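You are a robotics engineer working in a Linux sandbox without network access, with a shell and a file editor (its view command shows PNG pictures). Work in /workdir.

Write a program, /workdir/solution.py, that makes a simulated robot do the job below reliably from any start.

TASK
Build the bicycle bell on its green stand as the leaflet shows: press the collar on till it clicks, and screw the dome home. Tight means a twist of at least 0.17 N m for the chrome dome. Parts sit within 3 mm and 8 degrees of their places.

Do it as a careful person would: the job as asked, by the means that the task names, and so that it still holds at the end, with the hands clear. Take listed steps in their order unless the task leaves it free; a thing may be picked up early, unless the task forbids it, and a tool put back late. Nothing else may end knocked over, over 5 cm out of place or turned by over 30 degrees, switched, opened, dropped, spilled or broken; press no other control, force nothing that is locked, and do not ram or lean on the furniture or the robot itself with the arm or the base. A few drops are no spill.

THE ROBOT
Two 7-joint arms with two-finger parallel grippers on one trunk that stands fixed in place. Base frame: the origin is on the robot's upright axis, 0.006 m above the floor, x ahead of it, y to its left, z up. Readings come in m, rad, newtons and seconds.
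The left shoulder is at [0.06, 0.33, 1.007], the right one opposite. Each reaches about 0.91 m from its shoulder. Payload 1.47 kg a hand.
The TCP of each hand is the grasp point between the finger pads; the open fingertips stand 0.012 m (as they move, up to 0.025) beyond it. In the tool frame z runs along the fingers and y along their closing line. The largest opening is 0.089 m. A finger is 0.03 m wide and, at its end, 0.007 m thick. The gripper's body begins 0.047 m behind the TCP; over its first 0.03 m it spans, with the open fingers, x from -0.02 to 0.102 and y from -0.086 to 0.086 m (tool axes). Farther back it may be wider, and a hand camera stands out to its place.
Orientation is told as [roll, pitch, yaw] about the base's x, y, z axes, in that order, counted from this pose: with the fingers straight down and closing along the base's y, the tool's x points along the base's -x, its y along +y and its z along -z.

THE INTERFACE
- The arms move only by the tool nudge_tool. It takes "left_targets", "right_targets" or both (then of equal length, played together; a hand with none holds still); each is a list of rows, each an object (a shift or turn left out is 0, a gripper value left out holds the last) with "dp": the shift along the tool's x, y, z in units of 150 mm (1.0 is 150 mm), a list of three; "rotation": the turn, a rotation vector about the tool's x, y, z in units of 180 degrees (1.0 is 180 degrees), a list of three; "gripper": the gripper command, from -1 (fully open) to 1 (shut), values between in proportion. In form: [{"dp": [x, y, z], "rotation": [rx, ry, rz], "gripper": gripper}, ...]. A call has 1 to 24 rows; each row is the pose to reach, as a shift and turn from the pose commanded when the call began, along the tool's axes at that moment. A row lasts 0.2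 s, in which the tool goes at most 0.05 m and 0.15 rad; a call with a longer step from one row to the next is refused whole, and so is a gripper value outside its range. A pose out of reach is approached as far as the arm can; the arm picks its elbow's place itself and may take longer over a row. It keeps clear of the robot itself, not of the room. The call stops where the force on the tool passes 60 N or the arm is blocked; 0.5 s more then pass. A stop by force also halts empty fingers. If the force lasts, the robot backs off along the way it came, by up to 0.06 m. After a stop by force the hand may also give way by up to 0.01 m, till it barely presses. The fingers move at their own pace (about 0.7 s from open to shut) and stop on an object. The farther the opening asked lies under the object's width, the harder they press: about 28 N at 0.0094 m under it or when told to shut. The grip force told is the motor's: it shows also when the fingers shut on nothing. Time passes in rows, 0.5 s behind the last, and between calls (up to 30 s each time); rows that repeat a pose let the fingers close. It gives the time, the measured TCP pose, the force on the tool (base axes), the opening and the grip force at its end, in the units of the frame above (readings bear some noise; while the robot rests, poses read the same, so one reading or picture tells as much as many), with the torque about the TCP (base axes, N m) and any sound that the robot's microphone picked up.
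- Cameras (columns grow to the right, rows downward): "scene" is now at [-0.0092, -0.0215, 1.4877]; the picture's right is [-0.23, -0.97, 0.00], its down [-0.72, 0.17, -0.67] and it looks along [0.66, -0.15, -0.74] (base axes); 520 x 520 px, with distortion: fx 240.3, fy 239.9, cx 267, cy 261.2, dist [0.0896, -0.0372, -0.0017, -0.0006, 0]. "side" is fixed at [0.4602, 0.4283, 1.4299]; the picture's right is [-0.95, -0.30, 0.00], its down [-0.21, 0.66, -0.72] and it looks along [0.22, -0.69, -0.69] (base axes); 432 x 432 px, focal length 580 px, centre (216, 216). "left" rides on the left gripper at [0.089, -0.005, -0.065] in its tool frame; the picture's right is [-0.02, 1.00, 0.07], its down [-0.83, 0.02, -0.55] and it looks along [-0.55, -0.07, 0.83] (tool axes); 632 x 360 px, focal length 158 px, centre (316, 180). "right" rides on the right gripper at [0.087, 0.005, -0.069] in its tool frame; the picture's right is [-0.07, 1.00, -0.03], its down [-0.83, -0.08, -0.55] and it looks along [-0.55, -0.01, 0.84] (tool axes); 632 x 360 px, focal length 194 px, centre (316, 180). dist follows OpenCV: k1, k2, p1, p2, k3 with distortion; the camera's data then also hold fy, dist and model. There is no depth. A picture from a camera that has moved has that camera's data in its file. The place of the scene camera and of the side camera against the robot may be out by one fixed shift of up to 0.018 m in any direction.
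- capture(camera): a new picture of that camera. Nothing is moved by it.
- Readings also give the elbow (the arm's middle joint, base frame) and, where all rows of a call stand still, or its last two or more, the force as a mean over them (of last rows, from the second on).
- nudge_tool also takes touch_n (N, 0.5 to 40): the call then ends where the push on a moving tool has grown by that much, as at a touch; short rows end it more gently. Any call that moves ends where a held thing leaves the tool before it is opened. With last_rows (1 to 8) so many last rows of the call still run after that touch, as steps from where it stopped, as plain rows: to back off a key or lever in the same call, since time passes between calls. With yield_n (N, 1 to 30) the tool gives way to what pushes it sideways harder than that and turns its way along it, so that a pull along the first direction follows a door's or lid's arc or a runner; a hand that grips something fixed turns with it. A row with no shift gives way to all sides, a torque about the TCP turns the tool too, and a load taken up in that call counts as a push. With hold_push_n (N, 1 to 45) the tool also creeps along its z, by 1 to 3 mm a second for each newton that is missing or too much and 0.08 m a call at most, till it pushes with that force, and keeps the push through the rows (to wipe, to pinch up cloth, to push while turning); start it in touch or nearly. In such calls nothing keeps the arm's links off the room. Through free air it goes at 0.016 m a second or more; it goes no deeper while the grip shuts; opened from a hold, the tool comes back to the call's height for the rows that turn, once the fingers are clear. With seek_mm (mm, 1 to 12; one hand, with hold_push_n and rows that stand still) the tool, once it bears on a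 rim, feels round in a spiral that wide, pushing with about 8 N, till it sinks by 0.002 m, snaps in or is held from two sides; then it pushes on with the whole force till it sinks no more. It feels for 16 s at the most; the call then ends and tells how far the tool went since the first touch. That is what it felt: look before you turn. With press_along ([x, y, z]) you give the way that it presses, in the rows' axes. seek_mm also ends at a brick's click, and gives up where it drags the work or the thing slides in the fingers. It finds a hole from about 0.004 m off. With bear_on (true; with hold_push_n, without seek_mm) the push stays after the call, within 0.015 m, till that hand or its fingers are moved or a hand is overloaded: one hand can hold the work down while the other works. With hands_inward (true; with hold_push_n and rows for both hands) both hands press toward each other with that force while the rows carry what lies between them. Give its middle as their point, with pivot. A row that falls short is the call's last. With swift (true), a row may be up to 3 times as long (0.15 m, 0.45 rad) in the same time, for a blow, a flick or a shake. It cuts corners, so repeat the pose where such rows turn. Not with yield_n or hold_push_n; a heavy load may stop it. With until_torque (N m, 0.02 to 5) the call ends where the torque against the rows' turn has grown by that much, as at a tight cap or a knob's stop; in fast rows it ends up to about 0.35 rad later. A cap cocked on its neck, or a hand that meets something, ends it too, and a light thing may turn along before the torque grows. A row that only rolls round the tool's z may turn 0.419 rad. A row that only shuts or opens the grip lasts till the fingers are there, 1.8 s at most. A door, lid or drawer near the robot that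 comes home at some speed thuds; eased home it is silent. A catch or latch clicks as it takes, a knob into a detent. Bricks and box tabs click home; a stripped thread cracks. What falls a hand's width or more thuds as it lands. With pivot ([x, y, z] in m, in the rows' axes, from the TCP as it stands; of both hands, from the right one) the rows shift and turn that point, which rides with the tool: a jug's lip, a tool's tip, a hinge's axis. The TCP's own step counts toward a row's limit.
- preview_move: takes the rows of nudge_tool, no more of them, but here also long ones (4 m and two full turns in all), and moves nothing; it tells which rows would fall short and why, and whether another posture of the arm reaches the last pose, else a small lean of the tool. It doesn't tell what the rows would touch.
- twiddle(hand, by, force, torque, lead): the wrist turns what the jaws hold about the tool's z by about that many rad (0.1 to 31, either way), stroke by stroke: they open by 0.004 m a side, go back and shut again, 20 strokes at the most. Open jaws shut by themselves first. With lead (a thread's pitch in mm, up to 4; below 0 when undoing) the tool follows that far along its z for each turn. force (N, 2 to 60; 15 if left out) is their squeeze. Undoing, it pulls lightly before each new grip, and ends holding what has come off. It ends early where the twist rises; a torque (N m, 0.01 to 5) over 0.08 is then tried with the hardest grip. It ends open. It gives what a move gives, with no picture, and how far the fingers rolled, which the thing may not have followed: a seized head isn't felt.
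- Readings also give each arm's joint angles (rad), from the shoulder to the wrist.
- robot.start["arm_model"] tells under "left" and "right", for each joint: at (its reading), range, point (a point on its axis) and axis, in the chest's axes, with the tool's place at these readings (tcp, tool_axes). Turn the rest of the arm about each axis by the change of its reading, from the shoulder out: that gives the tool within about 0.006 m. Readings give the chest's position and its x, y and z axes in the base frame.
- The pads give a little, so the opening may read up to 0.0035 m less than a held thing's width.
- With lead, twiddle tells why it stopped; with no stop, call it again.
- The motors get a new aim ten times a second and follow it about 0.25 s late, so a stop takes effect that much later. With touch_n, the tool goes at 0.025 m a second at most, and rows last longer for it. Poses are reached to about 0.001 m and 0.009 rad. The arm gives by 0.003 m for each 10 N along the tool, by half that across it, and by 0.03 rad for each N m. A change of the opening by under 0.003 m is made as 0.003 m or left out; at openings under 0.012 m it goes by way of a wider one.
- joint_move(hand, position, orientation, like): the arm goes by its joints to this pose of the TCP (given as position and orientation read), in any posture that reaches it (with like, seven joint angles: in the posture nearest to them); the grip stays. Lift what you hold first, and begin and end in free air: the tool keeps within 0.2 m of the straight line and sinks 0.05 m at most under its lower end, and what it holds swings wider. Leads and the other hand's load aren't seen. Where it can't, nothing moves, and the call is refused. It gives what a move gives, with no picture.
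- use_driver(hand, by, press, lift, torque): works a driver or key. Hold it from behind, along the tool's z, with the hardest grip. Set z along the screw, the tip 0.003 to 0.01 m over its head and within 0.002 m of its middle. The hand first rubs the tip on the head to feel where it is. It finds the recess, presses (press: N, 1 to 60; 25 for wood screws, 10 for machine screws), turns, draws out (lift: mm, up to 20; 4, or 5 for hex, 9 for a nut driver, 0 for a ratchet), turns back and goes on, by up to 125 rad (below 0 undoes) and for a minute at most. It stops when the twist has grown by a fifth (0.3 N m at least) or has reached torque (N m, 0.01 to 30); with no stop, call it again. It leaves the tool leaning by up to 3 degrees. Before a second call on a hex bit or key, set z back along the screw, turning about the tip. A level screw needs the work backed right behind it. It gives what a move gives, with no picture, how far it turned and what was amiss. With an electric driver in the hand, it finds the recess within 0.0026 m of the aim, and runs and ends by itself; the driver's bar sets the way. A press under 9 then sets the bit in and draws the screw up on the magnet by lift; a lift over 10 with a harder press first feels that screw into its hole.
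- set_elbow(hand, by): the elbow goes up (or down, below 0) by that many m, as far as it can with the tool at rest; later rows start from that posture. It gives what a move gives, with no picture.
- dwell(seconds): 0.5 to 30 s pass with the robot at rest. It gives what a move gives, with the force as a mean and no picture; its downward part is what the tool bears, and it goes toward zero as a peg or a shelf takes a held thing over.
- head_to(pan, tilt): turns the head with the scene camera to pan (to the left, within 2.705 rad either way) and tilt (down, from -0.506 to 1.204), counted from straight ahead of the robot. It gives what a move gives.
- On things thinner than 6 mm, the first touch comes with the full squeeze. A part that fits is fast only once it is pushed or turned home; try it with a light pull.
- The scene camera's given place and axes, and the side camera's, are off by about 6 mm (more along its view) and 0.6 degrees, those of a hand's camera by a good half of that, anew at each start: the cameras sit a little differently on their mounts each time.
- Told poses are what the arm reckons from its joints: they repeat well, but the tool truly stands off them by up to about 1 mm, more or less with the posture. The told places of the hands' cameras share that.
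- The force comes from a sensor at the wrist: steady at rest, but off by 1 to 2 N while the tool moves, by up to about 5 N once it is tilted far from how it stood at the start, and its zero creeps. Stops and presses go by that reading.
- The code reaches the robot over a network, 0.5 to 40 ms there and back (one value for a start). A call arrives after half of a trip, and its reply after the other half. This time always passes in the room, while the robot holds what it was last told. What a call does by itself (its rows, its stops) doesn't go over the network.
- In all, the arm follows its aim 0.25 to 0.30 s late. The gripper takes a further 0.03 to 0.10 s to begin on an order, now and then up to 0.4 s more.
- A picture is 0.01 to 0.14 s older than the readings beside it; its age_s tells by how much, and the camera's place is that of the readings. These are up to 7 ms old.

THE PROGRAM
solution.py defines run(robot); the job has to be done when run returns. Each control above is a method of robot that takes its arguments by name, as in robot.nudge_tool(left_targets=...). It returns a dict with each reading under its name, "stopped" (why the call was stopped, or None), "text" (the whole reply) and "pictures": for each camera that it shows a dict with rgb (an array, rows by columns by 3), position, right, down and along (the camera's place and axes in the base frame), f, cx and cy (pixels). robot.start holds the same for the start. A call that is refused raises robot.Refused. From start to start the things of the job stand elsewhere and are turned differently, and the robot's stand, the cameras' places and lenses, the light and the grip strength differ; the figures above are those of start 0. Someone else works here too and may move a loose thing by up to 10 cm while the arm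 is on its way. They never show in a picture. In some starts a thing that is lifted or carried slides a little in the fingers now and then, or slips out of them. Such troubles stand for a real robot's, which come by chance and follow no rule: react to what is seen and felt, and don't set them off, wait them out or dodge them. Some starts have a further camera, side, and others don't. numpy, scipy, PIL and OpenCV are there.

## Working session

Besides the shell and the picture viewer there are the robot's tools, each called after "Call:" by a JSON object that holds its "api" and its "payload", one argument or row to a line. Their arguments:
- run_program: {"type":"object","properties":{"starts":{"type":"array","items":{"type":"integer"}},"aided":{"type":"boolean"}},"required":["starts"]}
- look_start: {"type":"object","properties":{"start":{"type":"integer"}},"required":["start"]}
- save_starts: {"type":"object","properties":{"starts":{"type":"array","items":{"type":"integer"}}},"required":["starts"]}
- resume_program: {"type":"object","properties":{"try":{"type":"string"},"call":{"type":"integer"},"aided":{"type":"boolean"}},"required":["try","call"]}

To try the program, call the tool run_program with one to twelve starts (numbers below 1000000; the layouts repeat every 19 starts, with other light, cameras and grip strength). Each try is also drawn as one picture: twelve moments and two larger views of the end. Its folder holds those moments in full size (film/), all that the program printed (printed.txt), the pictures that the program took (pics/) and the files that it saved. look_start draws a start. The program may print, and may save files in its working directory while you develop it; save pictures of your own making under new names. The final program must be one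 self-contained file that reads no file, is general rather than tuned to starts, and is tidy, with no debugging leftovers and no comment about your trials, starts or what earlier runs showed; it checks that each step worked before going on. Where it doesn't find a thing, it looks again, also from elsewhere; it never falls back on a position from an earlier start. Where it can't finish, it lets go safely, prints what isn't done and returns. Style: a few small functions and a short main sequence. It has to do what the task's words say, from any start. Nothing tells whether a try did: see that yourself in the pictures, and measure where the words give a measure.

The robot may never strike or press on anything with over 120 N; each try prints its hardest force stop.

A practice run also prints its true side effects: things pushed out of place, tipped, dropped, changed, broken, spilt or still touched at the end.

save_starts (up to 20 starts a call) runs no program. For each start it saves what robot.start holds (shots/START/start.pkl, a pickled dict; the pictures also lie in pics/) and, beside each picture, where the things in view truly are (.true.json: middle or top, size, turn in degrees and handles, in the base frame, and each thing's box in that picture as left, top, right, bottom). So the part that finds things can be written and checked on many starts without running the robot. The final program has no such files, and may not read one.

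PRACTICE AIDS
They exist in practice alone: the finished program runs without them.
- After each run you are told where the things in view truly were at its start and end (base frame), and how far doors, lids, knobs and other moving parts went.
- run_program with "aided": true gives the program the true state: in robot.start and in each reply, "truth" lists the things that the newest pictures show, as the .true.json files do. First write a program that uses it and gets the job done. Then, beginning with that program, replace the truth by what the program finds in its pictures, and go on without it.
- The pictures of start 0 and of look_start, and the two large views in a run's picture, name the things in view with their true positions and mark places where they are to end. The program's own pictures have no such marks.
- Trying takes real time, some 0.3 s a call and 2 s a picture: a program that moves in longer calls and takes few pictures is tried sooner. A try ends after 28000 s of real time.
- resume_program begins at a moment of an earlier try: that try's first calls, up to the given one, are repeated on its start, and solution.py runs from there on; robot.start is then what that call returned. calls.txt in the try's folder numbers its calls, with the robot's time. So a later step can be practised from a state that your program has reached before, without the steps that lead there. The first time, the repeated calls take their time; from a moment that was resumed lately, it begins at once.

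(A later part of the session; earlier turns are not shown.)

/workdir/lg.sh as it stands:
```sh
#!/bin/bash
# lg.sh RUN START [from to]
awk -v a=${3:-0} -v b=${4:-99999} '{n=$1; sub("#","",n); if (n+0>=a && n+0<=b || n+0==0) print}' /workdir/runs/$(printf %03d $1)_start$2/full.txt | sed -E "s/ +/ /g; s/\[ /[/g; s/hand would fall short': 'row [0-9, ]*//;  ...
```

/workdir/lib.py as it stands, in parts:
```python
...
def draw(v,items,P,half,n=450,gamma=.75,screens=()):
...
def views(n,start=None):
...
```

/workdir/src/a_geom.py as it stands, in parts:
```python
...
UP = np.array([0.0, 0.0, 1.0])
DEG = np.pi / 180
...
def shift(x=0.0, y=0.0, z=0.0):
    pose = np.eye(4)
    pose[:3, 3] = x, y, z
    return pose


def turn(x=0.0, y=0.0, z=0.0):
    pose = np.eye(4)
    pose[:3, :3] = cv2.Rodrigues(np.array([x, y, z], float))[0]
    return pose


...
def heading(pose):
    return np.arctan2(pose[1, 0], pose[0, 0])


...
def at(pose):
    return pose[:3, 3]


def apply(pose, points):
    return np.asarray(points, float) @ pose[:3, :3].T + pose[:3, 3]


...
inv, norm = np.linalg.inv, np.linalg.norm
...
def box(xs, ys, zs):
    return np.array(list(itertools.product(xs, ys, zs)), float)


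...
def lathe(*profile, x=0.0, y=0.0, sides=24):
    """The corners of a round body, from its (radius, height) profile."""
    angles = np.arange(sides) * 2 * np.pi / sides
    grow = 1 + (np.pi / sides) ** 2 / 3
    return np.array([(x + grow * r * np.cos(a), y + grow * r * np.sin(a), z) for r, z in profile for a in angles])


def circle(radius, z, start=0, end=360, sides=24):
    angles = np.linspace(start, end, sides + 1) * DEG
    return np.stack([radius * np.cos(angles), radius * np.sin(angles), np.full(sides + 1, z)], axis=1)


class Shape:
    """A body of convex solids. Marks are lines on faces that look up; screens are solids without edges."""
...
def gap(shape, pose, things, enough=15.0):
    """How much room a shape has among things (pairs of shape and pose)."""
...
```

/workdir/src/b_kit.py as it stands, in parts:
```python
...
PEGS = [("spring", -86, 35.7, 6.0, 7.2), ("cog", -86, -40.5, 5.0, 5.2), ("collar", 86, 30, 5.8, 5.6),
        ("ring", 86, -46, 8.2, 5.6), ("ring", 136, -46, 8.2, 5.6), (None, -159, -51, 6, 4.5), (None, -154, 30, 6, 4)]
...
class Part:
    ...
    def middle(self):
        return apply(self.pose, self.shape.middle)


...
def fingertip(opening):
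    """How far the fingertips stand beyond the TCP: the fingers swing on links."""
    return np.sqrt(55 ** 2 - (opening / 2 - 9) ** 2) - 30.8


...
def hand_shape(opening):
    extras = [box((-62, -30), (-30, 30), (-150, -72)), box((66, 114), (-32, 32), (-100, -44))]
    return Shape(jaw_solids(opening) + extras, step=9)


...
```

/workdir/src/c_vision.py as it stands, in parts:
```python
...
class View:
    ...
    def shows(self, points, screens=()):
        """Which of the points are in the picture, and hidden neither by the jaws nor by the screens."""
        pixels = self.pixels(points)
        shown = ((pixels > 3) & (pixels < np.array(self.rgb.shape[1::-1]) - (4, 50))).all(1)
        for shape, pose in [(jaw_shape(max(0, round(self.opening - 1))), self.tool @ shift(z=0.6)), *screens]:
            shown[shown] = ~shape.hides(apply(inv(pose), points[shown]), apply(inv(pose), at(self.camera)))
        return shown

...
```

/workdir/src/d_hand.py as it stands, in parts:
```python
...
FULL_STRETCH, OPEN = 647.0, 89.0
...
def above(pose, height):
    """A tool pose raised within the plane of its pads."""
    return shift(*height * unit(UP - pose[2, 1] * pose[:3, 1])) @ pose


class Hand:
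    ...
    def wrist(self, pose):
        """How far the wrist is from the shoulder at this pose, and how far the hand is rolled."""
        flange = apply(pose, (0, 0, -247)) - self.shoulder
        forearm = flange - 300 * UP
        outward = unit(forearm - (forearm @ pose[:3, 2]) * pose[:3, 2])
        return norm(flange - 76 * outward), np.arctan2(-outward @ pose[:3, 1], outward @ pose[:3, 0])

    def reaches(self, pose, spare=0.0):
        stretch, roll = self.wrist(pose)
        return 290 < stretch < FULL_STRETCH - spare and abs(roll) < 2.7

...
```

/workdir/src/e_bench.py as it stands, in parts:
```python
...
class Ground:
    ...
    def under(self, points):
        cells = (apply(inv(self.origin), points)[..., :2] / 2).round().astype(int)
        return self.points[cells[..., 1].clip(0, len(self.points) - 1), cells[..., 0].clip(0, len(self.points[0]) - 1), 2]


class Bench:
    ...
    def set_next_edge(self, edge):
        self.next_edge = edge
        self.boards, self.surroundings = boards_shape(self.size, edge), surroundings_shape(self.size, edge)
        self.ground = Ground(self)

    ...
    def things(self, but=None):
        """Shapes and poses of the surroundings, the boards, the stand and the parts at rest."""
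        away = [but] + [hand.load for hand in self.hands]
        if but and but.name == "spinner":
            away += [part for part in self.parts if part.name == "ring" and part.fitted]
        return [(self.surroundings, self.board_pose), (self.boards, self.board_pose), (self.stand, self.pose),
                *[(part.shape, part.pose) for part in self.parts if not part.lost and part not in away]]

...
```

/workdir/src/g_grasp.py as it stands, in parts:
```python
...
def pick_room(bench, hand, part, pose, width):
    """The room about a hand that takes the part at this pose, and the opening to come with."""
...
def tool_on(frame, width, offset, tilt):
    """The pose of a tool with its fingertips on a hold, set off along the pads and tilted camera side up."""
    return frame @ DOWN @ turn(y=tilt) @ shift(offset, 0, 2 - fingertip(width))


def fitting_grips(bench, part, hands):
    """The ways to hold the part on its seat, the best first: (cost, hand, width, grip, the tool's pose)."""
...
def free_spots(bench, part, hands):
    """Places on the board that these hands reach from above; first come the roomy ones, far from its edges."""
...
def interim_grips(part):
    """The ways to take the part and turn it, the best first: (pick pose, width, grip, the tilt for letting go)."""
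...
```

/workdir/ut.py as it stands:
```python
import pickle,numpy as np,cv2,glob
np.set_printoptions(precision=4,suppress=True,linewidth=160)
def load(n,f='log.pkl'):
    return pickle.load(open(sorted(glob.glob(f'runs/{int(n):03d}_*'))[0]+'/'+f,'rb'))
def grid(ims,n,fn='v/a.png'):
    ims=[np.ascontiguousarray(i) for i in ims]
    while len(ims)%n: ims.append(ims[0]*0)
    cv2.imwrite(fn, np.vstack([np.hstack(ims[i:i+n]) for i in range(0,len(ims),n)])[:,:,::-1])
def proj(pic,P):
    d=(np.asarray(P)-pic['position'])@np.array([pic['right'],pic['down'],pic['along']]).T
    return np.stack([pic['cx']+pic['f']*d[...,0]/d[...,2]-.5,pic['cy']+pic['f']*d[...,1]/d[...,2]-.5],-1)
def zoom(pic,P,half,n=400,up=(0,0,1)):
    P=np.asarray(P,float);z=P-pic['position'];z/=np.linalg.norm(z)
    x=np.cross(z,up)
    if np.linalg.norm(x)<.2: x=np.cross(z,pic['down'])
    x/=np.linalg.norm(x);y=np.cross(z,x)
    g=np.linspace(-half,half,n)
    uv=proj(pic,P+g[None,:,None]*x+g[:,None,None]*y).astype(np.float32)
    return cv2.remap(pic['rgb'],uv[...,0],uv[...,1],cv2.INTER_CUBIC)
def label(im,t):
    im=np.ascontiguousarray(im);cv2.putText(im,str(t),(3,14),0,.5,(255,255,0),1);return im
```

```bash
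cd /workdir && W=200 ./lg.sh 24 1 | grep -v "still pressing"
```

```text
#11 stroke 844.06 [-2.8 -0.7 3.8] -20.0 -89.98
 #16 nudge_tool row 8: the torque grew by the amount asked; the commanded pose is {} 
#16 stroke 844.36 [1.8 0.9 1.1] -80.0 -44.09
#20 bearing [(22, (0, 15, 62, -80)), (22, (-32, 15, 62, -80)), (21, (0, 0, 62, -80)), (20, (-32, 0, 62, -80))]
 #26 nudge_tool row 9: touch c {} 
#27 bears [1.36 -1.87 -0.25] [-7.1 2.8 15.5] 0.0 [1.44 -0.21 -0.31]
#29 twist 42.06 [2.6 -1.6 1.5] -4.18 [-0.02 -0.8 91.45]
#30 twist 0.51 [1.4 -2.3 2.1] -7.52 [0.18 -0.7 91.45]
#31 twist -10.51 [1.1 -3.6 2.5] -11.41 [0.28 -0.5 91.35]
#32 twist 13.1 [5.9 -0.8 0.5] -15.31 [0.48 -0.6 91.05]
#33 twist 73.59 [6.3 1.3 0.4] -19.32 [0.38 -0.5 90.95]
#34 twist 141.66 [6. -0.3 0.4] -22.13 [0.28 -0.3 90.95]
#35 twist 149.98 [1.6 -3.7 1.7] -24.3 [0.38 -0.9 90.75]
#39 twist 204.01 [2.8 -2.7 1.4] -3.32 [1.18 -2.8 90.75]
#40 twist 281.91 [1.4 -1.4 1.7] -4.47 [1.38 -3.2 90.65]
#42 eased [0.66 -0.67 0.05] [0.3 -1.9 2.4] 0.0 [0.62 -0.16 -0.16]
#43 up [0.26 -0.77 4.35] [-0.7 -0.5 -0.4]
#58 stand 0.39 1 [2.97 -2.08] -1.68
#58 lever [-0.38 -0.51 -0.79] -4.15
#58 review dome [0.53 0.45 0.32 0.2 0.15 0.13 0.11 0.1 ] [0.96 -1.03 0.07] 0.66 [4.8 2.1 68.4] lean 2 | true d [0.1 -0.4 1.3] tilt 0
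loose False
```

```bash
cd /workdir && cat src/f_find.py
```

```text
# ---------------------------------------------------------------- finding the stand

def blur(image, sigma):
    return cv2.GaussianBlur(np.asarray(image, np.float32), (0, 0), sigma)


def peaks(scores, count, apart):
    """The indices of the highest peaks."""
    tops = np.argwhere(scores == maximum_filter(scores, apart))
    return sorted(map(tuple, tops), key=lambda top: -scores[top])[:count]


def green_patches(views):
    """The places in the work space where the pictures agree on a green patch of the stand's size."""
    points = np.array([plane((400, 900, 8), (-500, 500, 8), z) for z in range(700, 840, 10)])
    green = -np.ma.stack([view.tints_at(points)[..., 1] for view in views]).clip(-0.2, 0.05).mean(0).filled(0)
    scores = np.array([blur(layer, 3) - 1.5 * blur(layer, 8) for layer in green])
    return [points[top] for top in peaks(scores, 6, (9, 11, 11))]


def fit_kit(hands, views, pose, size, errors, reaches):
    """Fits the stand's pose, the kit's size and the errors of the hands. Gives the agreement and these."""
    stand, board = stand_shape(size), board_shape(size)
    layers = [(view, *layer) for view in views for layer in ((stand, ()), (board, [(stand, pose)]))]
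    pads = [(view, pad_shape(view.opening), None) for view in views[::2]]

    def changed(change):
        return pose @ shift(*change[:3]) @ turn(z=change[3] * DEG), size * (1 + change[4]), errors + change[5:]

    def place(change):
        new_pose, new_size, new_errors = changed(change)
        for hand, error in zip(hands, np.split(new_errors, 2)):
            hand.set_errors(error[:6], error[6:])
        grown = new_pose @ np.diag([new_size / size] * 3 + [1])
        return [grown] * len(layers) + [view.tool @ DOWN for view, _, _ in pads]

    change = fit(layers + pads, place, [10, 10, 10, 8, 0.05] + [3, 3, 5, 0.3, 0.3, 0.3, 0.3, 0.3, 0.3] * 2, reaches)
    shares = [view.agreement(shape, pose, screens) for (view, shape, screens), pose in zip(layers, place(change))]
    return np.mean(shares), *changed(change)


def spot_stand(hands, views):
    """The stand's pose, the kit's size and the errors of the hands, roughly; None if it is not in the pictures."""
    for point in green_patches(views):
        facing = np.arctan2(point[1], point[0]) - np.pi / 2
        poses = [shift(*point + z * UP) @ turn(z=facing + skew * DEG) for z in (-8, 12) for skew in (-10, 0, 10)]
        fits = [fit_kit(hands, views, pose, 1.0, np.zeros(18), (10, 8, 8, 6, 5, 4, 3, 2)) for pose in poses]
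        agreement, *best = max(fits, key=lambda found: found[0])
        if agreement > 0.45:
            return best
    return None


def find_stand(bench):
    """Looks over the table from on high, from new places until the stand shows."""
    for ahead, inward in ((80, (30, 230)), (20, (0, 130)), (-40, (60, 200))):
        views = []
        for hand, side in zip(bench.hands, (1, -1)):
            for way in inward:
                hand.glide(shift(*at(hand.home) + (ahead, -side * way, 0)) @ turn(y=-35 * DEG) @ turn(z=np.pi) @ DOWN)
                views.append(hand.look())
            hand.glide(hand.home)
        if found := spot_stand(bench.hands, views):
            return fit_kit(bench.hands, views, *found, (2,))[1:], views
    raise Trouble("the green stand is not to be seen")


def measure_kit(bench):
    """Looks at the stand from all round, which also tells how the cameras sit on the hands."""
    bench.park()
    (pose, size, errors), overview = find_stand(bench)
    bench.set_kit(pose, size)
    sights = [(hand, bench.viewpoint(hand, apply(pose, (0, 0, RIM + 10)), distance, roll, pitch))
              for hand in bench.hands
              for roll, distance, pitch in ((-2.3, 190, 0), (-1.5, 110, -20), (-0.7, 190, 20), (0, 115, 0),
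                                            (0.7, 190, -20), (1.5, 130, 15), (2.3, 115, -10))]
    views = [view for hand, sight in sights for view in bench.look_from(hand, sight)]
    agreement, pose, size, _ = fit_kit(bench.hands, views or overview, pose, size, errors, (8, 6, 5, 4, 3, 2, 2, 2))
    say('kit', agreement, at(pose), at(pose) - at(bench.pose), size, len(views), _)  #dev
    if agreement < 0.55 or len(views) < 7:
        raise Trouble("the stand cannot be measured")
    bench.set_kit(pose, size)
    learn_backdrops(bench, overview + views)


def learn_backdrops(bench, views):
    """Notes how the board, the table and the bell's steel floor look to each camera."""
    def usual_tint(hand, area):
        tints = np.ma.vstack([view.tints_at(apply(bench.pose, bench.size * area)) for view in views if view.hand is hand])
        return np.median(tints.data[tints[..., 0].filled(GLARE) < GLARE], axis=0)

    areas = [plane((-200, 200, 12), (-90, 80, 12), 0), plane((245, 420, 8), (-100, 90, 8), -BOARD_THICKNESS),
             plane((-16, 16, 2), (-16, 16, 2), FLOOR)]
    for hand in bench.hands:
        hand.backdrops = [usual_tint(hand, area) for area in areas]
        hand.bell = apply(bench.pose, bench.size * circle(36, FLOOR))


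# ---------------------------------------------------------------- finding the parts

def likeness(view, name):
    """For each pixel, the chance that it shows such a part."""
    def density(mean, spread):
        return np.exp(-0.5 * (((view.tints - mean) / spread) ** 2).sum(2)) / np.prod(spread)

    if name not in view.likeness:
        board, table, steel = view.hand.backdrops
        grey = board + (0, 0.8, 0.8) * (steel - board)
        parts = {other: density(grey + mean, spread) for other, (mean, spread) in LOOKS.items()
                 if {name, other} != {"cog", "dome"}}
        bell = cv2.fillConvexPoly(np.zeros(view.rgb.shape[:2]), view.pixels(view.hand.bell).astype(np.int32), 1)
        backdrop = sum(weight * density(mean - (0.15, 0, 0), (0.35, 0.035, 0.045))
                       for mean, weight in ((board, 1), (table, 1), (steel, bell * (name != "dome"))))
        view.likeness[name] = blur(parts[name] / (0.8 * parts[name] + 0.2 * sum(parts.values()) + backdrop + 0.3), 0.8)
    return view.likeness[name]


def colour_cover(views, part, poses):
    """For each pose, how far the pictures have the part's colour where it would be."""
    points = part.flesh @ poses[:, :3, :3].transpose(0, 2, 1) + poses[:, None, :3, 3]
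    return np.mean([sample(likeness(view, part.name), view.pixels(points)).mean(1) for view in views], axis=0)


def likely_spots(bench, views, part):
    """The places on the bench that look most like the part."""
    points = bench.ground.points + 6 * UP
    seen = [view.shows(points.reshape(-1, 3), bench.things(part)[1:]).reshape(points.shape[:2]) for view in views]
    chances = [sample(likeness(view, part.name), view.pixels(points)) for view in views]
    chance = np.sum(np.multiply(seen, chances), axis=0) / (np.sum(seen, axis=0) + 0.5)
    if norm(part.middle() - apply(bench.pose, RIM * UP)) > 80:
        chance[points[..., 2] > at(bench.pose)[2] + 10] *= 0.15
    width = {"dome": 7, "lever": 3, "spinner": 3}.get(part.name, 1.7)
    x, y, _ = np.moveaxis(apply(inv(bench.board_pose), points), 2, 0)
    scores = (blur(chance, width) - blur(chance, 3 * width)) * (x > bench.next_edge - 8) * (y > -130) * (y < 112)
    for shape, pose in bench.things(part)[3:]:
        near = norm(points - apply(pose, shape.middle), axis=2) < shape.radius + 15
        scores[near] *= shape.distances(apply(inv(pose), points[near] - 4 * UP)) > 4
    for spot in part.false_spots:
        scores *= norm(points - spot, axis=2) > 15
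    for place in [part.pose, *bench.pegs(part)]:
        scores *= 1 + np.exp(-norm((points - at(place))[..., :2], axis=2) / 40)
    return [points[top] for top in peaks(scores, 4, 15)]


def climb(bench, views, part, spot, tipping, count):
    """Resting poses near the spot in which the part covers its own colour, the best first."""
    skin = part.shape.sparse - part.shape.middle
    skin = skin[skin[:, 2] < skin[:, 2].min() + 1] if tipping < 0.5 else skin

    def settle(turns, middles):
        points = skin @ turns.transpose(0, 2, 1) + middles[:, None]
        heights = middles[:, 2] + (bench.ground.under(points) - points[..., 2]).max(1)
        poses = np.tile(np.eye(4), (count, 1, 1))
        poses[:, :3, :3] = turns
        poses[:, :3, 3] = np.c_[middles[:, :2], heights] - turns @ part.shape.middle
        return poses, colour_cover(views, part, poses) - 0.004 * heights

    def spin(angle):
        return Rotation.from_rotvec(CHANCE.normal(0, angle, (count, 3)) * (tipping, tipping, 1)).as_matrix()

    poses, scores = settle(spin(2), spot + CHANCE.normal(0, 4, (count, 3)))
    for step in np.geomspace(1, 0.08, 90):
        middles = poses[:, :3, :3] @ part.shape.middle + poses[:, :3, 3] + CHANCE.normal(0, 5 * step, (count, 3))
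        new_poses, new_scores = settle(spin(0.5 * step) @ poses[:, :3, :3], middles)
        better = new_scores > scores
        poses[better], scores[better] = new_poses[better], new_scores[better]
    return poses[np.argsort(-scores)]


def lowest_pose(bench, part, spot):
    """How a part that is put down upright on the spot comes to rest: it may lean on a board's edge."""
    poses = [shift(*spot) @ turn(*tilt * DEG) @ shift(*-part.shape.middle) for tilt in box(*[range(-24, 25, 3)] * 2, (0,))]
    skins = [apply(pose, part.shape.sparse) for pose in poses]
    rises = [np.max(bench.ground.under(skin) - skin[:, 2]) for skin in skins]
    return shift(z=min(rises)) @ poses[np.argmin(rises)]


def distinct(part, poses, count):
    """The first poses that differ from each other."""
    kept = []
    for pose in poses:
        if len(kept) < count and all(np.trace((inv(other) @ pose @ same)[:3, :3]) < 2.9
                                     for other in kept for same in part.twins):
            kept.append(pose)
    return kept


def match(views, part, pose, screens):
    """How well the pictures show the part at this pose (0 to 1)."""
    edges = np.mean([view.agreement(part.shape, pose, screens) for view in views])
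    return edges * np.sqrt(colour_cover(views, part, pose[None])[0])


def recognise(bench, views, part, spot):
    """How well the part is seen near the spot, and its pose."""
    screens = bench.things(part)[1:]

    def standing(pose):
        pose = fit_pose(views, part.shape, pose, [2, 2, 0.1, 0.001, 0.001, 10], screens=screens)
        return 1.15 * match(views, part, pose, screens), pose

    def lying(pose):
        for reaches in ((5, 4, 3, 2), (3, 2, 2)):
            skin = apply(pose, part.shape.sparse)
            pose = shift(z=-max(0, np.min(skin[:, 2] - bench.ground.under(skin)))) @ pose
            pose = fit_pose(views, part.shape, pose, [2, 2, 0.2, 5, 5, 10], reaches, screens)
        return match(views, part, pose, screens), pose

    upright = [place for place in [bench.seat(part), *bench.pegs(part)] if norm(at(place) - spot) < 22]
    upright += list(climb(bench, views, part, spot, 0, 30)[:6:2])
    tipped = distinct(part, climb(bench, views, part, spot, 0.1, 40), 2)
    if part.name == "dome":
        middle = apply(tipped[0], part.shape.middle)
        tipped = [lowest_pose(bench, part, middle + offset) for offset in box((-6, 0, 6), (-6, 0, 6), (0,))]
    else:
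        tipped += distinct(part, climb(bench, views, part, spot, 1, 200), 10)
    if not part.lost:
        tipped.append(part.pose)
    def free(pose):
        inside = [shape.distances(apply(inv(place) @ pose, part.flesh)) < -0.5 for shape, place in bench.things(part)]
        return np.any(inside, axis=0).mean() < 0.5

    found = [(quality * free(pose), pose) for quality, pose in [*map(standing, upright), *map(lying, tipped)]]
    quality, pose = max(found, key=lambda one: one[0])
    # The collar looks alike both ways up, so it is taken to lie as it last did.
    turned_over = part.name == "collar" and pose[:3, 2] @ (part.pose[:3, 2] + 0.3 * UP) < 0
    return quality, pose @ part.flip if turned_over else pose


def next_edge(bench, views):
    """Where the neighbouring board ends, to the left of the kit."""
    local = plane((-330, bench.size * BOARD_X[0] - 10, 1), (-70, 70, 4), 0)
    unlike = [abs(view.tints_at(apply(bench.board_pose, local)) - view.hand.backdrops[0]).sum(2) for view in views]
    profile = np.ma.median(np.ma.vstack(unlike), axis=0).filled(0)
    return local[0, 2 + np.argmax(profile[4:] - profile[:-4]), 0]


def search(bench, views, part):
    """Looks through pictures of the bench for a part whose place is not known."""
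    found = [(0.2, part.pose)]
    for rank, spot in enumerate(likely_spots(bench, views, part)):
        square = spot + box((-8, 0, 8), (-8, 0, 8), (0,))
        clear = [view for view in views if view.shows(square, [(bench.stand, bench.pose)]).sum() > 5]
        if clear and found[-1][0] < 0.45:
            quality, pose = recognise(bench, clear, part, spot)
            found.append((quality * 0.8 ** rank, pose))
    quality, part.pose = max(found, key=lambda one: one[0])
    part.lost = quality <= 0.2
    say('search', part.name, np.array([one[0] for one in found[1:]]), check(part))  #dev


def track_stand(bench, views):
    """Keeps up with the stand, which is loose, and with what is fitted on it. Tells how far it has gone."""
    screens = bench.things()[3:] + [(hand.load.shape, hand.pose @ hand.grip) for hand in bench.hands if hand.load]

    def rated(pose, *reaches):
        spread = np.array([1, 1, 0.001, 0.0001, 0.0001, 1]) * max(reaches, default=1)
        pose = fit_pose(views, bench.stand, pose, spread, (*reaches, 4, 3, 2, 2), screens)
        return np.mean([view.agreement(bench.stand, pose, screens) for view in views]), pose

    found = [rated(bench.pose)]
    if found[0][0] < 0.38:
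        found += [rated(shift(*(point - at(bench.pose))[:2]) @ bench.pose @ turn(z=skew * DEG), 10, 8, 8, 6, 5)
                  for point in [at(bench.pose), *green_patches(views)[:2]] for skew in range(-45, 46, 15)]
    agreement, pose = max(found, key=lambda one: one[0])
    way = at(pose) - at(bench.pose)
    say(' stand', agreement, len(found), way[:2], heading(inv(bench.pose) @ pose) / DEG)  #dev
    if agreement < 0.3:
        raise Trouble("the stand is not where it was")
    if len(views) == 1:
        pose = shift(*-way / 2) @ pose
    for part in bench.parts:
        if part.fitted:
            part.pose = pose @ inv(bench.pose) @ part.pose
    bench.pose = pose
    bench.ground = Ground(bench)
    return norm(way)


def survey_bench(bench, distance):
    """Pictures of the whole bench, with the places of the stand and the boards brought up to date."""
    right, middle, left = (bench.inspect(apply(bench.board_pose, (x, -20, 0)), distance, 2) for x in (210, 0, -190))
    views = right + middle + left
    track_stand(bench, middle)
    bench.board_pose = fit_pose(views, board_shape(bench.size), bench.board_pose, [3, 3, 0.001, 0.0001, 0.0001, 1],
                                (8, 6, 4, 3, 2), bench.things()[2:])
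    bench.set_next_edge(next_edge(bench, left))
    say('edge', next_edge(bench, left), at(inv(bench.pose) @ bench.board_pose), heading(inv(bench.pose) @ bench.board_pose) / DEG)  #dev
    return views


def survey_bell(bench, distance):
    """Pictures of the bell and the stand's foot from all round."""
    views = bench.inspect(apply(bench.pose, RIM * UP), distance - 90, 4)
    track_stand(bench, views)
    return views


def confirm(bench, part, last_pose):
    """Takes a close look where the part seems to be, and tells whether it is there."""
    quality, pose = recognise(bench, bench.inspect(part.middle()), part, part.middle())
    say('confirm', part.name, quality, check(part, pose))  #dev
    part.false_spots.append(part.middle())
    part.pose, part.lost = (pose, False) if quality > 0.27 else (last_pose, True)
    return not part.lost


def locate(bench, part):
    """Finds the part's pose; if it is not where it was, searches the bench from new places."""
    last_pose, part.false_spots = part.pose, []
    if not part.lost and confirm(bench, part, last_pose):
        return
    surveys = [survey_bench, survey_bell][::1 if norm(at(last_pose) - apply(bench.pose, RIM * UP)) > 80 else -1]
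    for distance, survey in itertools.product((220, 190, 270), surveys):
        views = survey(bench, distance)
        for _ in range(3):
            for other in sorted(bench.parts, key=lambda other: -other.shape.radius):
                if other.lost and (other is part or survey is survey_bench):
                    search(bench, views, other)
            if part.lost:
                break
            if confirm(bench, part, last_pose):
                return
    raise Trouble(f"the {part.name} is not to be seen")
```

```bash
cd /workdir && cat lib.py t10.py; W=220 ./lg.sh 22 7 | grep -v "nudge_tool" | head -50
```

```text
import glob as _g
for _f in sorted(_g.glob('/workdir/src/[a-y]_*.py')): exec(compile(open(_f).read(),_f,'exec'))
def say(*a): print(*[round(float(x), 2) if isinstance(x, (float, np.floating)) else x for x in a])
def check(*p): return ''
from ut import load,grid,label
import pickle,time
np.set_printoptions(precision=2,suppress=True,linewidth=170)
class FakeRobot:
    def __init__(s,n): s.start=pickle.load(open(f'/workdir/shots/{n}/start.pkl','rb')) if isinstance(n,int) else n
def draw(v,items,P,half,n=450,gamma=.75,screens=()):
    eye=at(v.camera);z=unit(P-eye);x=unit(np.cross(z,UP if abs(z[2])<.97 else v.camera[:3,1]));y=np.cross(z,x);g=np.linspace(-half,half,n)
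    im=cv2.remap(v.rgb,v.pixels(P+g[None,:,None]*x+g[:,None,None]*y).astype(np.float32),None,cv2.INTER_CUBIC)
    im=(255*(im/255.)**gamma).astype(np.uint8)
    for (shape,T),col in zip(items,itertools.cycle([(0,255,0),(255,255,0),(0,255,255),(255,0,255)])):
        pts,_,_=v.outline(shape,T,screens);d=apply(T,pts)-eye;d=d*(norm(P-eye)/(d@z))[:,None]
        for a,b in (np.stack([d@x,d@y],1)/half+1)/2*(n-1):
            if 0<a<n and 0<b<n: cv2.circle(im,(int(a*16),int(b*16)),12,col,-1,cv2.LINE_AA,4)
    return im
def old_views(n,start=0):
    R=FakeRobot(start);H={s:Hand(R,s) for s in('left','right')};V=[]
    for r in load(n):
        h=H[r['side']];h.opening=r['w']*1000;v=View(r['pic'],h);v.tag=r['tag'];v.truth=r['truth'];V.append(v)
    return H,V
def views(n,start=None):
    d=sorted(_g.glob(f'/workdir/runs/{int(n):03d}_start{"*" if start is None else start}'))[0];L=pickle.load(open(d+'/log.pkl','rb'))
    b=Bench(FakeRobot(L['start']));b.set_kit(L['stand'],L['size']);b.board_pose=L['board']
    for h,e in zip(b.hands,L['errors']): h.mount_error,h.arm_error=e
    V=[]
    for i,r in enumerate(L['views']):
        h=b.hands[r['side']=='right'];h.opening=r['w'];h.told_mount=r['told_mount'];p=dict(r['pic']);p['rgb']=cv2.imdecode(p['rgb'],1);v=View(p,h);v.r=r;v.tag=r['tag'];v.n=i;V.append(v)
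    b.L=L
    return b,V
def beliefs(b,v):
    r=v.r;it=[(b.stand,r['stand'])]
    it+=[(p.shape,v.tool@r['grip'] if i==r['load'] else T) for i,(p,T) in enumerate(zip(b.parts,r['parts'])) if T is not None]
    return it
def sub(f,a,b):
    s=open(f).read(); assert a in s,(f,a); open(f,'w').write(s.replace(a,b))
def starts(n): return sorted(int(d.split('start')[1]) for d in _g.glob(f'/workdir/runs/{int(n):03d}_*'))
NAMES={'lever':'thumb lever','spring':'lever spring','cog':'cog','spinner':'spinner','ring':'striker ring','collar':'collar','dome':'chrome dome'}
def truth_of(b,part):
    return min(b.L['truth'][NAMES[part.name]],key=lambda t:t['centre'][2]-.01*t['centre'][1])
def true_pose(b,part):
    t=truth_of(b,part);R=turn(z=(t['yaw']+(35.8 if part.name=='lever' else 0))*DEG)
    return shift(*1000*np.array(t['centre'])-apply(R,part.shape.middle))@R
from lib import *
def state(b,v,upto):
    b.pose=v.r['stand']
    for i,(p,T) in enumerate(zip(b.parts,v.r['parts'])):
        p.lost=T is None;p.pose=np.eye(4) if T is None else T;p.fitted=i<upto
for s,i,lo,hi,last in ((10,2,220,242,(5,-10,110)),(4,6,710,733,(-200,-10,110))):
    b,V=views(20,s);learn_backdrops(b,V[:18]);W=[v for v in V if lo<=v.r['call']<=hi];state(b,W[0],i);b.set_next_edge(next_edge(b,W[-2:]))
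    p=b.parts[i];p.pose=b.pose@shift(*last);print([apply(inv(b.pose),x).round() for x in likely_spots(b,W,p)]);t=time.time();search(b,W,p);print(p.middle(),lean(p.pose)/DEG,b.L['truth'][NAMES[p.name]],time.time()-t)
    for h in b.hands: h.can_follow=lambda *a:True
    b.park=lambda **k:None
    for k in range(4):
        t=time.time();pl=choose_plan(b,p);print(time.time()-t)
        if pl.fits:break
        p.pose=pl.put@pl.grip
#61 kit 0.64 [705.53 -223.3 754.48] [-0.25 0.22 0.88] 0.92 14 [1.19 0.27 -0.35 0.18 -0.42 -0.04 0.02 -0.09 -0.03 1.68 -0.94 4.15 -0.17 -0.09 0.2 -0.02 0.09 0.01]
#79 stand 0.48 1 [-0.21 0.13] 0.19
#79 edge -264.0 [0.15 0.05 -0. ] -0.14
#79 search dome [0.5] [258.3 57. -11.3] lean 0 | true d [0.8 -0.4 -0.6] tilt 0
#79 search lever [0.62] [-151.6 49.1 -0.1] lean 0 | true d [1.8 2.4 -0.1] tilt 0
#79 search spinner [0.65] [-122.9 -21.2 -0.1] lean 0 | true d [-0. -0.4 -0.1] tilt 0
#79 search cog [0.59] [-80.1 -37.5 4.6] lean 0 | true d [0.5 -0.1 0.2] tilt 0
#79 search collar [0.62] [74.3 2.2 -0. ] lean 0 | true d [0.5 -0.2 0. ] tilt 0
#79 search spring [0.48] [-67.2 26.6 -0. ] lean 0 | true d [-0.3 -0.2 -0.2] tilt 0
#79 search ring [0.58] [126.6 -42.1 7.6] lean 0 | true d [0.3 -0.4 0.1] tilt 0
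#79 search ring [0.56] [79.6 -42.2 7.6] lean 0 | true d [0.1 0.3 0.1] tilt 0
#89 confirm lever 0.62 [-151.9 49.1 -0.1] lean 0 | true d [1.7 2.1 -0.1] tilt 0
#90 plan lever right FIT w 1.98 6.98 tilt [17. 17.] ends 0 at [-2. -17. 58.] yaw 126 grip [2. 29. 30.] room 0.75
#95 hover 0.5 True [0.52 -0.13 -0. ]
#101 closed 2.4 1.98 [1.01 -0.31 -1.13] [0.4 0.3 2. ]
#102 lifted 2.4 [-0.1 -0.2 0.1]
#107 stand 0.54 1 [0.34 0.14] -0.39
#107 in hand [0.52 0.18 0.18 0.4 0.39 0.25] [0.48 -0.09 0.5 ]
#107 held [-1.9 -16.6 71.7] lean 0 | true d [-0. 2.4 0.1] tilt 0
#112 lowered [-0.08 0.05 -0.66] [1.3 0. 0.4]
#125 stand 0.57 1 [0.05 -0.05] 0.13
#125 review lever [0.56 0.51 0.48 0.25] [-0.29 -0.21 -0.64] 0.48 [-2.2 -17. 57.7] lean 1 | true d [-0.6 2.2 0.1] tilt 0
#136 confirm spring 0.58 [-67.2 26.3 -0. ] lean 0 | true d [-0. -0.2 -0.2] tilt 0
Trouble: the spring cannot be taken where it lies
#159 stand 0.51 1 [-0.05 0.07] -0.18
#159 edge -264.0 [0.63 -0.19 -0. ] 0.29
#159 search dome [0.48] [258.3 57.2 -11.3] lean 0 | true d [0.8 -0. -0.6] tilt 0
#159 search spinner [0.61] [-123.3 -21. -0.1] lean 0 | true d [-0.1 -0.4 -0.1] tilt 0
#159 search cog [0.52] [-80.6 -37.2 4.6] lean 0 | true d [0.3 -0.2 0.2] tilt 0
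#159 search collar [0.51] [73.8 2.3 -0. ] lean 0 | true d [0.5 -0.2 0. ] tilt 0
#159 search spring [0.53] [-67.6 26.3 -0. ] lean 0 | true d [0.1 -0.3 -0.2] tilt 0
#159 search ring [0.62] [126.1 -42.3 7.6] lean 0 | true d [0.6 -0.6 0.1] tilt 0
#159 search ring [0.7] [79.2 -42.2 7.6] lean 0 | true d [0.3 0.2 0.1] tilt 0
#169 confirm spring 0.6 [-67.4 26.5 -0. ] lean 0 | true d [-0.1 -0. -0.2] tilt 0
Trouble: the spring cannot be taken where it lies
#192 stand 0.51 1 [-0.02 -0.2 ] -0.05
#192 edge -265.0 [0.64 -0.13 -0. ] 0.34
#192 search dome [0.49] [258.1 57.3 -11.3] lean 0 | true d [0.6 0. -0.6] tilt 0
#192 search spinner [0.61] [-123.4 -21. -0.1] lean 0 | true d [-0.2 -0.3 -0.1] tilt 0
#192 search cog [0.52] [-80.5 -37.1 4.6] lean 0 | true d [0.1 0.1 0.2] tilt 0
#192 search collar [0.5] [73.7 2.3 -0. ] lean 0 | true d [0.5 -0.2 0. ] tilt 0
#192 search spring [0.51] [-67.8 26.3 -0. ] lean 0 | true d [-0. -0.3 -0.2] tilt 0
#192 search ring [0.65] [126. -42.2 7.6] lean 0 | true d [0.4 -0.5 0.1] tilt 0
#192 search ring [0.69] [79.1 -42.2 7.6] lean 0 | true d [0.2 0.4 0.1] tilt 0
#202 confirm spring 0.61 [-67.7 26.4 -0. ] lean 0 | true d [-0.1 -0.1 -0.2] tilt 0
Trouble: the spring cannot be taken where it lies
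#225 stand 0.5 1 [0.12 0.16] 0.23
#225 edge -265.0 [0.71 -0.3 -0. ] 0.11
#225 search dome [0.48] [258.1 57.2 -11.3] lean 0 | true d [0.8 -0.1 -0.6] tilt 0
#225 search spinner [0.59] [-123.4 -21. -0.1] lean 0 | true d [-0.1 -0.4 -0.1] tilt 0
```

```bash
cd /workdir && cat >> lib.py <<'EOF'
def state(run,s,call):
    b,V=views(run,s);v=[v for v in V if v.r['call']>=call][0];r=v.r
    b.pose,b.board_pose=r['stand'],r['board']
    for p,T,f in zip(b.parts,r['parts'],r['fitted']): p.lost=T is None;p.pose=np.eye(4) if T is None else T;p.fitted=f
    b.set_next_edge(r['edge'])
    for h in b.hands: h.can_follow=lambda *a:True;h.pose=h.home
    b.park=lambda **k:None
    return b,V
EOF
cat > t20.py <<'EOF'
from lib import *
import collections
b,V=state(22,7,140);p=b.parts[1]
W=[v for v in V if 126<v.r['call']<=137]
cv2.imwrite('v/a.png',np.hstack([draw(v,[(p.shape,p.pose),(b.stand,b.pose)],p.middle(),70,450) for v in W])[...,::-1])
print(at(p.pose),[h.shoulder for h in b.hands])
hand=b.hands[1];C=collections.Counter()
for pick,width,grip,tilt in interim_grips(p):
    corners = apply(pick, box((-15, 15), (-width / 2 - 3, width / 2 + 3), (fingertip(width),)))
    a=hand.reaches(pick,4);c=hand.reaches(above(pick,30),2);g=not np.any(corners[:, 2] < b.ground.under(corners[:, None] + circle(3, 0, sides=4)).min(1))
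    r=gap(hand_shape(round(width)), pick, b.things(p), 4)>.3 if a and c and g else None
    rr=pick_room(b,hand,p,pick,width)[0] if r else 0
    C[a,c,g,r,rr>.1]+=1
    if rr>.1: print(rr,np.arcsin(pick[2,0])/DEG,heading(inv(b.pose)@pick)/DEG,at(grip),tilt/DEG,gap(hand_shape(round(width + 2)), np.eye(4), [(p.shape, grip)]))
print(C)
print([ (h.side,next(fitting_grips(b,p,[h]),[None])[0]) for h in b.hands])
print([apply(inv(b.pose),s).round() for s in free_spots(b,p,[hand])])
EOF
python3 t20.py | tail -30
```

```text
[0. 0. 0.] [array([  59.9,  330.1, 1007.1]), array([  59.9, -329.9, 1007.1])]
Counter({(np.False_, np.False_, False, None, False): 6912})
[('left', None), ('right', np.float64(0.749092207654168))]
[array([-120.,  -14.,   -0.]), array([120.,   0.,  -0.]), array([139.,   0.,  -0.]), array([120.,  14.,  -0.]), array([139.,  14.,  -0.]), array([-101.,   -0.,   -0.]), array([157., -14.,  -0.]), array([157.,   0.,  -0.]), array([157.,  14.,  -0.]), array([-101.,  -14.,   -0.]), array([102., -14.,  -0.]), array([102.,   0.,  -0.]), array([-101.,  -67.,   -0.]), array([-120.,  -33.,   -0.]), array([-46., -67.,  -0.]), array([-27., -67.,  -0.]), array([ -9., -67.,  -0.]), array([ 10., -67.,  -0.]), array([ 28., -67.,  -0.]), array([ 46., -66.,  -0.]), array([-101.,  -78.,   -0.]), array([-83., -78.,  -0.]), array([-120.,  -78.,   -0.]), array([-64., -78.,  -0.]), array([-46., -78.,  -0.]), array([157., -51.,  -0.]), array([-27., -78.,  -0.]), array([-175.,  -78.,   -0.]), array([176., -66.,  -0.]), array([ -9., -78.,  -0.]), array([-83.,  -0.,  -0.]), array([ 10., -78.,  -0.]), array([ 28., -78.,  -0.]), array([ 83., -14.,  -0.]), array([ 46., -78.,  -0.]), array([157., -66.,  -0.]), array([176., -51.,  -0.]), array([157., -32.,  -0.]), array([120., -14.,  -0.]), array([102.,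 -77.,  -0.]), array([-120.,  -51.,   -0.]), array([139., -14.,  -0.]), array([176., -32.,  -0.]), array([157., -77.,  -0.]), array([176., -77.,  -0.]), array([176., -14.,  -0.]), array([176.,   0.,  -0.]), array([175.,  14.,  -0.]), array([-175.,  -67.,   -0.]), array([-120.,  -67.,   -0.]), array([-64., -67.,  -0.]), array([-64., -14.,  -0.]), array([102., -32.,  -0.]), array([102., -66.,  -0.]), array([-64.,  -0.,  -0.]), array([ 65., -14.,  -0.]), array([ 65., -78.,  -0.]), array([65., -0., -0.]), array([83.,  0., -0.]), array([-101.,  -51.,   -0.]), array([139., -77.,  -0.]), array([102.,  14.,  -0.]), array([-101.,  -33.,   -0.]), array([-83., -67.,  -0.]), array([-83., -14.,  -0.]), array([ 65., -66.,  -0.]), array([-138.,  -78.,   -0.]), array([-156.,  -78.,   -0.]), array([ 83., -77.,  -0.]), array([-64.,  14.,  -0.]), array([-64., -51.,  -0.]), array([120., -77.,  -0.]), array([-46., -51.,  -0.]), array([-27., -51.,  -0.]), array([ -9., -51.,  -0.]), array([ 10., -51.,  -0.]), array([ 28., -51.,  -0.]), array([ 46., -51.,  -0.]), array([102., -51.,  -0.]), array([-175.,  -51.,   -0.]), array([120., -66.,  -0.]), array([139., -66.,  -0.]), array([-138.,  -67.,   -0.]), array([-156.,  -67.,   -0.]), array([ 83., -66.,  -0.])]
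```

View /workdir/v/a.png

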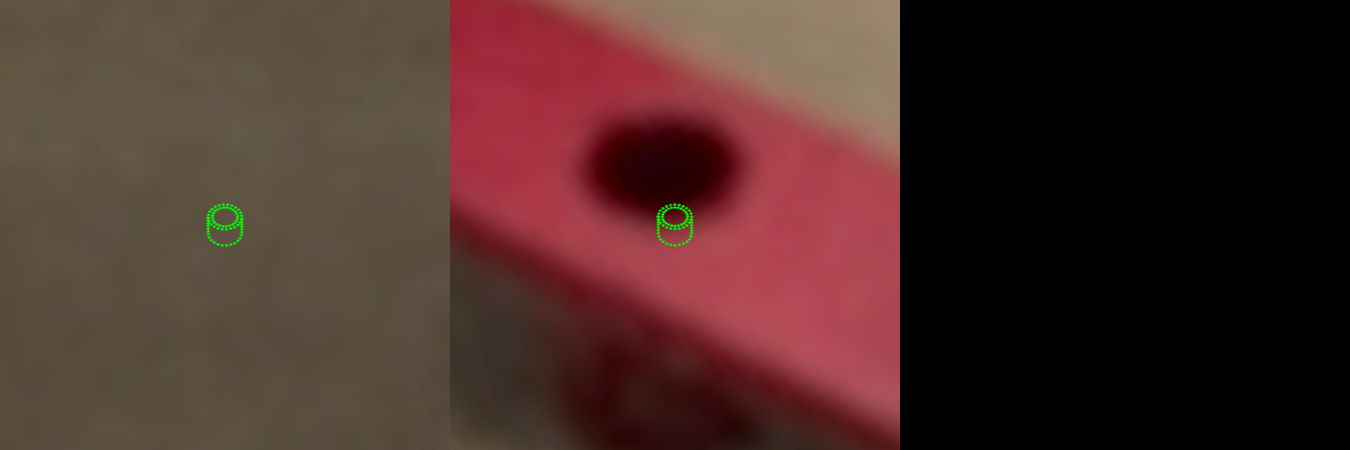

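```bash
cd /workdir && sed -i 's/state(22,7,140)/state(22,7,130)/; $d' t20.py && python3 t20.py | tail -30
```

```text
[ 743.3  -161.8   754.44] [array([  59.9,  330.1, 1007.1]), array([  59.9, -329.9, 1007.1])]
Counter({(np.True_, np.True_, False, None, False): 2715, (np.False_, np.False_, False, None, False): 2634, (np.True_, np.True_, True, np.False_, False): 881, (np.False_, np.False_, True, None, False): 650, (np.False_, np.True_, False, None, False): 25, (np.True_, np.False_, False, None, False): 4, (np.False_, np.True_, True, None, False): 3})
[('left', None), ('right', np.float64(0.749092207654168))]
```

View /workdir/v/a.png

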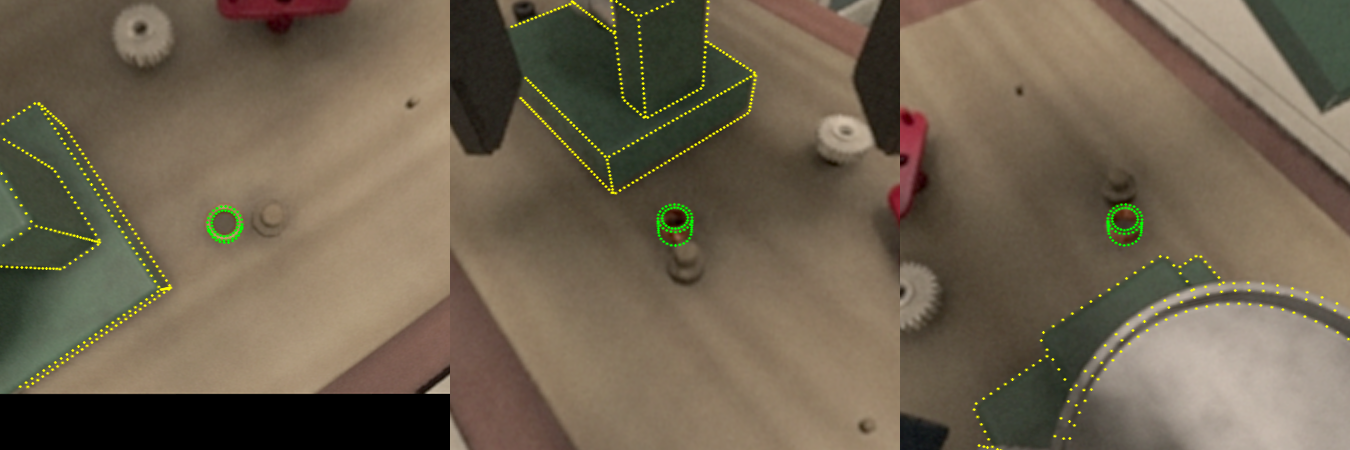

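```bash
cd /workdir && cat > t21.py <<'EOF'
from lib import *
b,V=state(22,7,130);p=b.parts[1]
hand=b.hands[1];R=[]
for pick,width,grip,tilt in interim_grips(p):
    corners = apply(pick, box((-15, 15), (-width / 2 - 3, width / 2 + 3), (fingertip(width),)))
    g=not np.any(corners[:, 2] < b.ground.under(corners[:, None] + circle(3, 0, sides=4)).min(1))
    if g:
        G=[gap(hand_shape(round(width+5)), pick, [t], 6) for t in b.things(p)]
        R.append((min(G),round(FULL_STRETCH-hand.wrist(pick)[0]),round(hand.wrist(pick)[1],1),round(np.arcsin(pick[2,0])/DEG),round(heading(inv(b.pose)@pick)/DEG),at(grip).round(),np.round(G[:3],1),np.argmin(G)))
R.sort(key=lambda r:-r[0])
for r in R[:12]:print(*r)
print()
for r in [r for r in R if r[1]>0][:14]:print(*r)
print(heading(b.pose)/DEG)
EOF
python3 t21.py
```

```text
2.2778514294827623 -111 2.5 42 -15 [-16.   0.  26.] [2.8 2.3 4. ] 1
2.212593388777737 -131 2.5 48 -15 [-16.   0.  26.] [2.4 2.2 5.4] 1
2.212593376999088 -164 2.7 48 -30 [-16.   0.  26.] [3.3 2.2 3.4] 1
2.1422368233457405 -141 2.7 42 -30 [-16.   0.  26.] [3.5 2.3 2.1] 2
1.6802293361075016 -59 2.3 36 0 [-15.   0.  27.] [1.7 2.4 2.4] 0
1.5954161480128874 -92 2.5 36 -15 [-15.   0.  27.] [3.2 2.4 1.6] 2
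1.545921112609708 -150 2.5 54 -15 [-17.   0.  26.] [1.5 2.2 6. ] 0
1.5119467025845736 -75 2.3 42 0 [-16.   0.  26.] [1.5 2.3 4.7] 0
1.3208421349945425 -143 3.1 36 -60 [-15.   0.  27.] [1.3 2.4 1.3] 0
1.0843720437915074 -167 2.5 60 -15 [-17.   0.  25.] [1.1 2.2 6. ] 0
0.9626919415918351 -26 2.6 12 -30 [-4.  0. 28.] [1.  1.3 1.9] 0
0.9626919415918174 21 -0.6 0 150 [ 3.  0. 28.] [1.  3.7 1.8] 0

0.9626919415918174 21 -0.6 0 150 [ 3.  0. 28.] [1.  3.7 1.8] 0
0.9626919415918174 60 -0.7 12 150 [-4.  0. 28.] [1.  1.3 3.2] 0
0.9626919415918174 56 -0.7 12 150 [-10.   0.  28.] [1.  2.5 3.2] 0
0.9626919415918174 53 -0.7 12 150 [-13.   0.  28.] [1.  3.2 4.3] 0
0.9626919415917037 58 -0.7 12 150 [-7.  0. 28.] [1.  1.9 3.2] 0
0.7126179043559873 44 -0.7 6 150 [ 2.  0. 28.] [1.  1.9 0.7] 2
0.6687606013155296 63 -0.7 12 150 [-1.  0. 28.] [1.  0.7 2. ] 1
0.595467815929144 41 -0.7 6 150 [-1.  0. 28.] [0.6 2.2 3.1] 0
0.595467815929144 39 -0.7 6 150 [-4.  0. 28.] [0.6 2.5 5.1] 0
0.595467815929144 32 -0.7 6 150 [-13.   0.  28.] [0.6 3.4 6. ] 0
0.5954678159290374 19 -0.6 0 150 [-0.  0. 28.] [0.6 3.7 3.5] 0
0.5954678159290374 14 -0.6 0 150 [-6.  0. 28.] [0.6 3.7 6. ] 0
0.5954678159290374 9 -0.6 0 150 [-12.   0.  28.] [0.6 3.7 6. ] 0
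0.5954678159290303 37 -0.7 6 150 [-7.  0. 28.] [0.6 2.8 6. ] 0
-100.21255079543695
```

```bash
cd /workdir && cat > t21.py <<'EOF'
from lib import *
b,V=state(22,7,130);p=b.parts[1]
hand=b.hands[1];R=[]
frame0,width=p.holds[0]
T=b.things(p)
for yaw in np.arange(0,360,5):
  for tilt in range(-12,25,6):
    for off in range(-12,16,3):
      for dz in (0,1):
        pick=tool_on(shift(*at(p.pose@frame0)+dz*UP)@turn(z=heading(b.pose)+yaw*DEG),width,off,tilt*DEG)
        corners = apply(pick, box((-15, 15), (-width / 2 - 3, width / 2 + 3), (fingertip(width),)))
        if hand.reaches(pick,4) and corners[:,2].min()>at(b.pose)[2]:
            G=[min(gap(hand_shape(round(w)), pick, [t], 6) for w in (width,width+5)) for t in T[:3]]
            R.append((round(min(G),1),round(FULL_STRETCH-hand.wrist(pick)[0]),tilt,round(heading(inv(b.pose)@pick)/DEG),off,dz,np.round(G[:3],1)))
R.sort(key=lambda r:-r[0])
for r in R[:25]:print(*r)
EOF
time python3 t21.py
```

```text
0.1 107 24 130 12 1 [0.1 3.7 1.7]
0.1 104 24 130 15 1 [0.1 4.9 2.1]
0.1 65 12 150 -3 1 [0.1 1.  0.1]
0.1 62 12 150 0 1 [0.1 1.7 2.2]
0.1 60 12 150 3 1 [0.1 2.3 3.9]
0.1 58 12 150 6 1 [0.1 2.9 4.2]
0.1 56 12 150 9 1 [0.1 3.5 4.2]
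0.1 53 12 150 12 1 [0.1 4.2 5.2]
0.1 51 12 150 15 1 [0.1 4.8 5.8]
0.1 59 12 155 0 1 [0.1 1.7 2.4]
0.1 57 12 155 3 1 [0.1 2.3 4. ]
0.1 55 12 155 6 1 [0.1 2.9 4. ]
0.1 53 12 155 9 1 [0.1 3.5 4. ]
0.1 49 12 155 15 1 [0.1 4.8 5.6]
-0.1 109 24 130 9 1 [-0.1  2.5  0.6]
-0.1 58 12 150 6 0 [-0.1  1.9  3.2]
-0.1 56 12 150 9 0 [-0.1  2.5  3.2]
-0.1 61 12 155 -3 1 [-0.1  1.   0.5]
-0.1 51 12 155 12 1 [-0.1  4.2  5.1]
-0.1 52 12 160 6 1 [-0.1  2.9  3.9]
-0.1 50 12 160 9 1 [-0.1  3.5  4. ]
-0.2 9 -6 175 -9 1 [-0.2  4.1  0.4]
-0.3 23 0 -5 9 0 [-0.3  3.7  0.4]
-0.3 23 0 -5 9 1 [-0.3  4.7  0.4]
-0.3 111 24 125 9 1 [-0.3  2.5 -0.3]
real	0m23.886s
user	0m44.387s
sys	0m0.959s
```

```bash
cd /workdir && cat > t22.py <<'EOF'
from lib import *
ims=[]
for s,call in ((7,130),(9,0),(2,0)):
    b,V=views(22,s)
    for name,x,y,z,r in PEGS[:4]:
        S=Shape([lathe((r,0),(r,z),x=x,y=y),lathe((r-3,z),(r-3,z+3.5),x=x,y=y)],size=b.size)
        i=[p.name for p in b.parts].index(name)
        W=[v for v in V if v.r['fitted'][i+(name=='ring')] or s==7 and v.r['call']>100]
        if s==7 and name in('cog','ring'):continue
        def P(v): return apply(v.r['board'],b.size*np.array([x,y,z]))
        W=[v for v in W if v.shows(P(v)[None],[(b.stand,v.r['stand'])])[0]]
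        W.sort(key=lambda v:norm(at(v.camera)-P(v)))
        for v in W[:1+(s==7)]: ims.append(label(draw(v,[(S,v.r['board'])],P(v),16,330),f'{s} {name}'))
cv2.imwrite('v/a.png',np.vstack([np.hstack(ims[k:k+4]) for k in (0,4,8)])[...,::-1])
EOF
python3 t22.py
```

```text
(no output)
```

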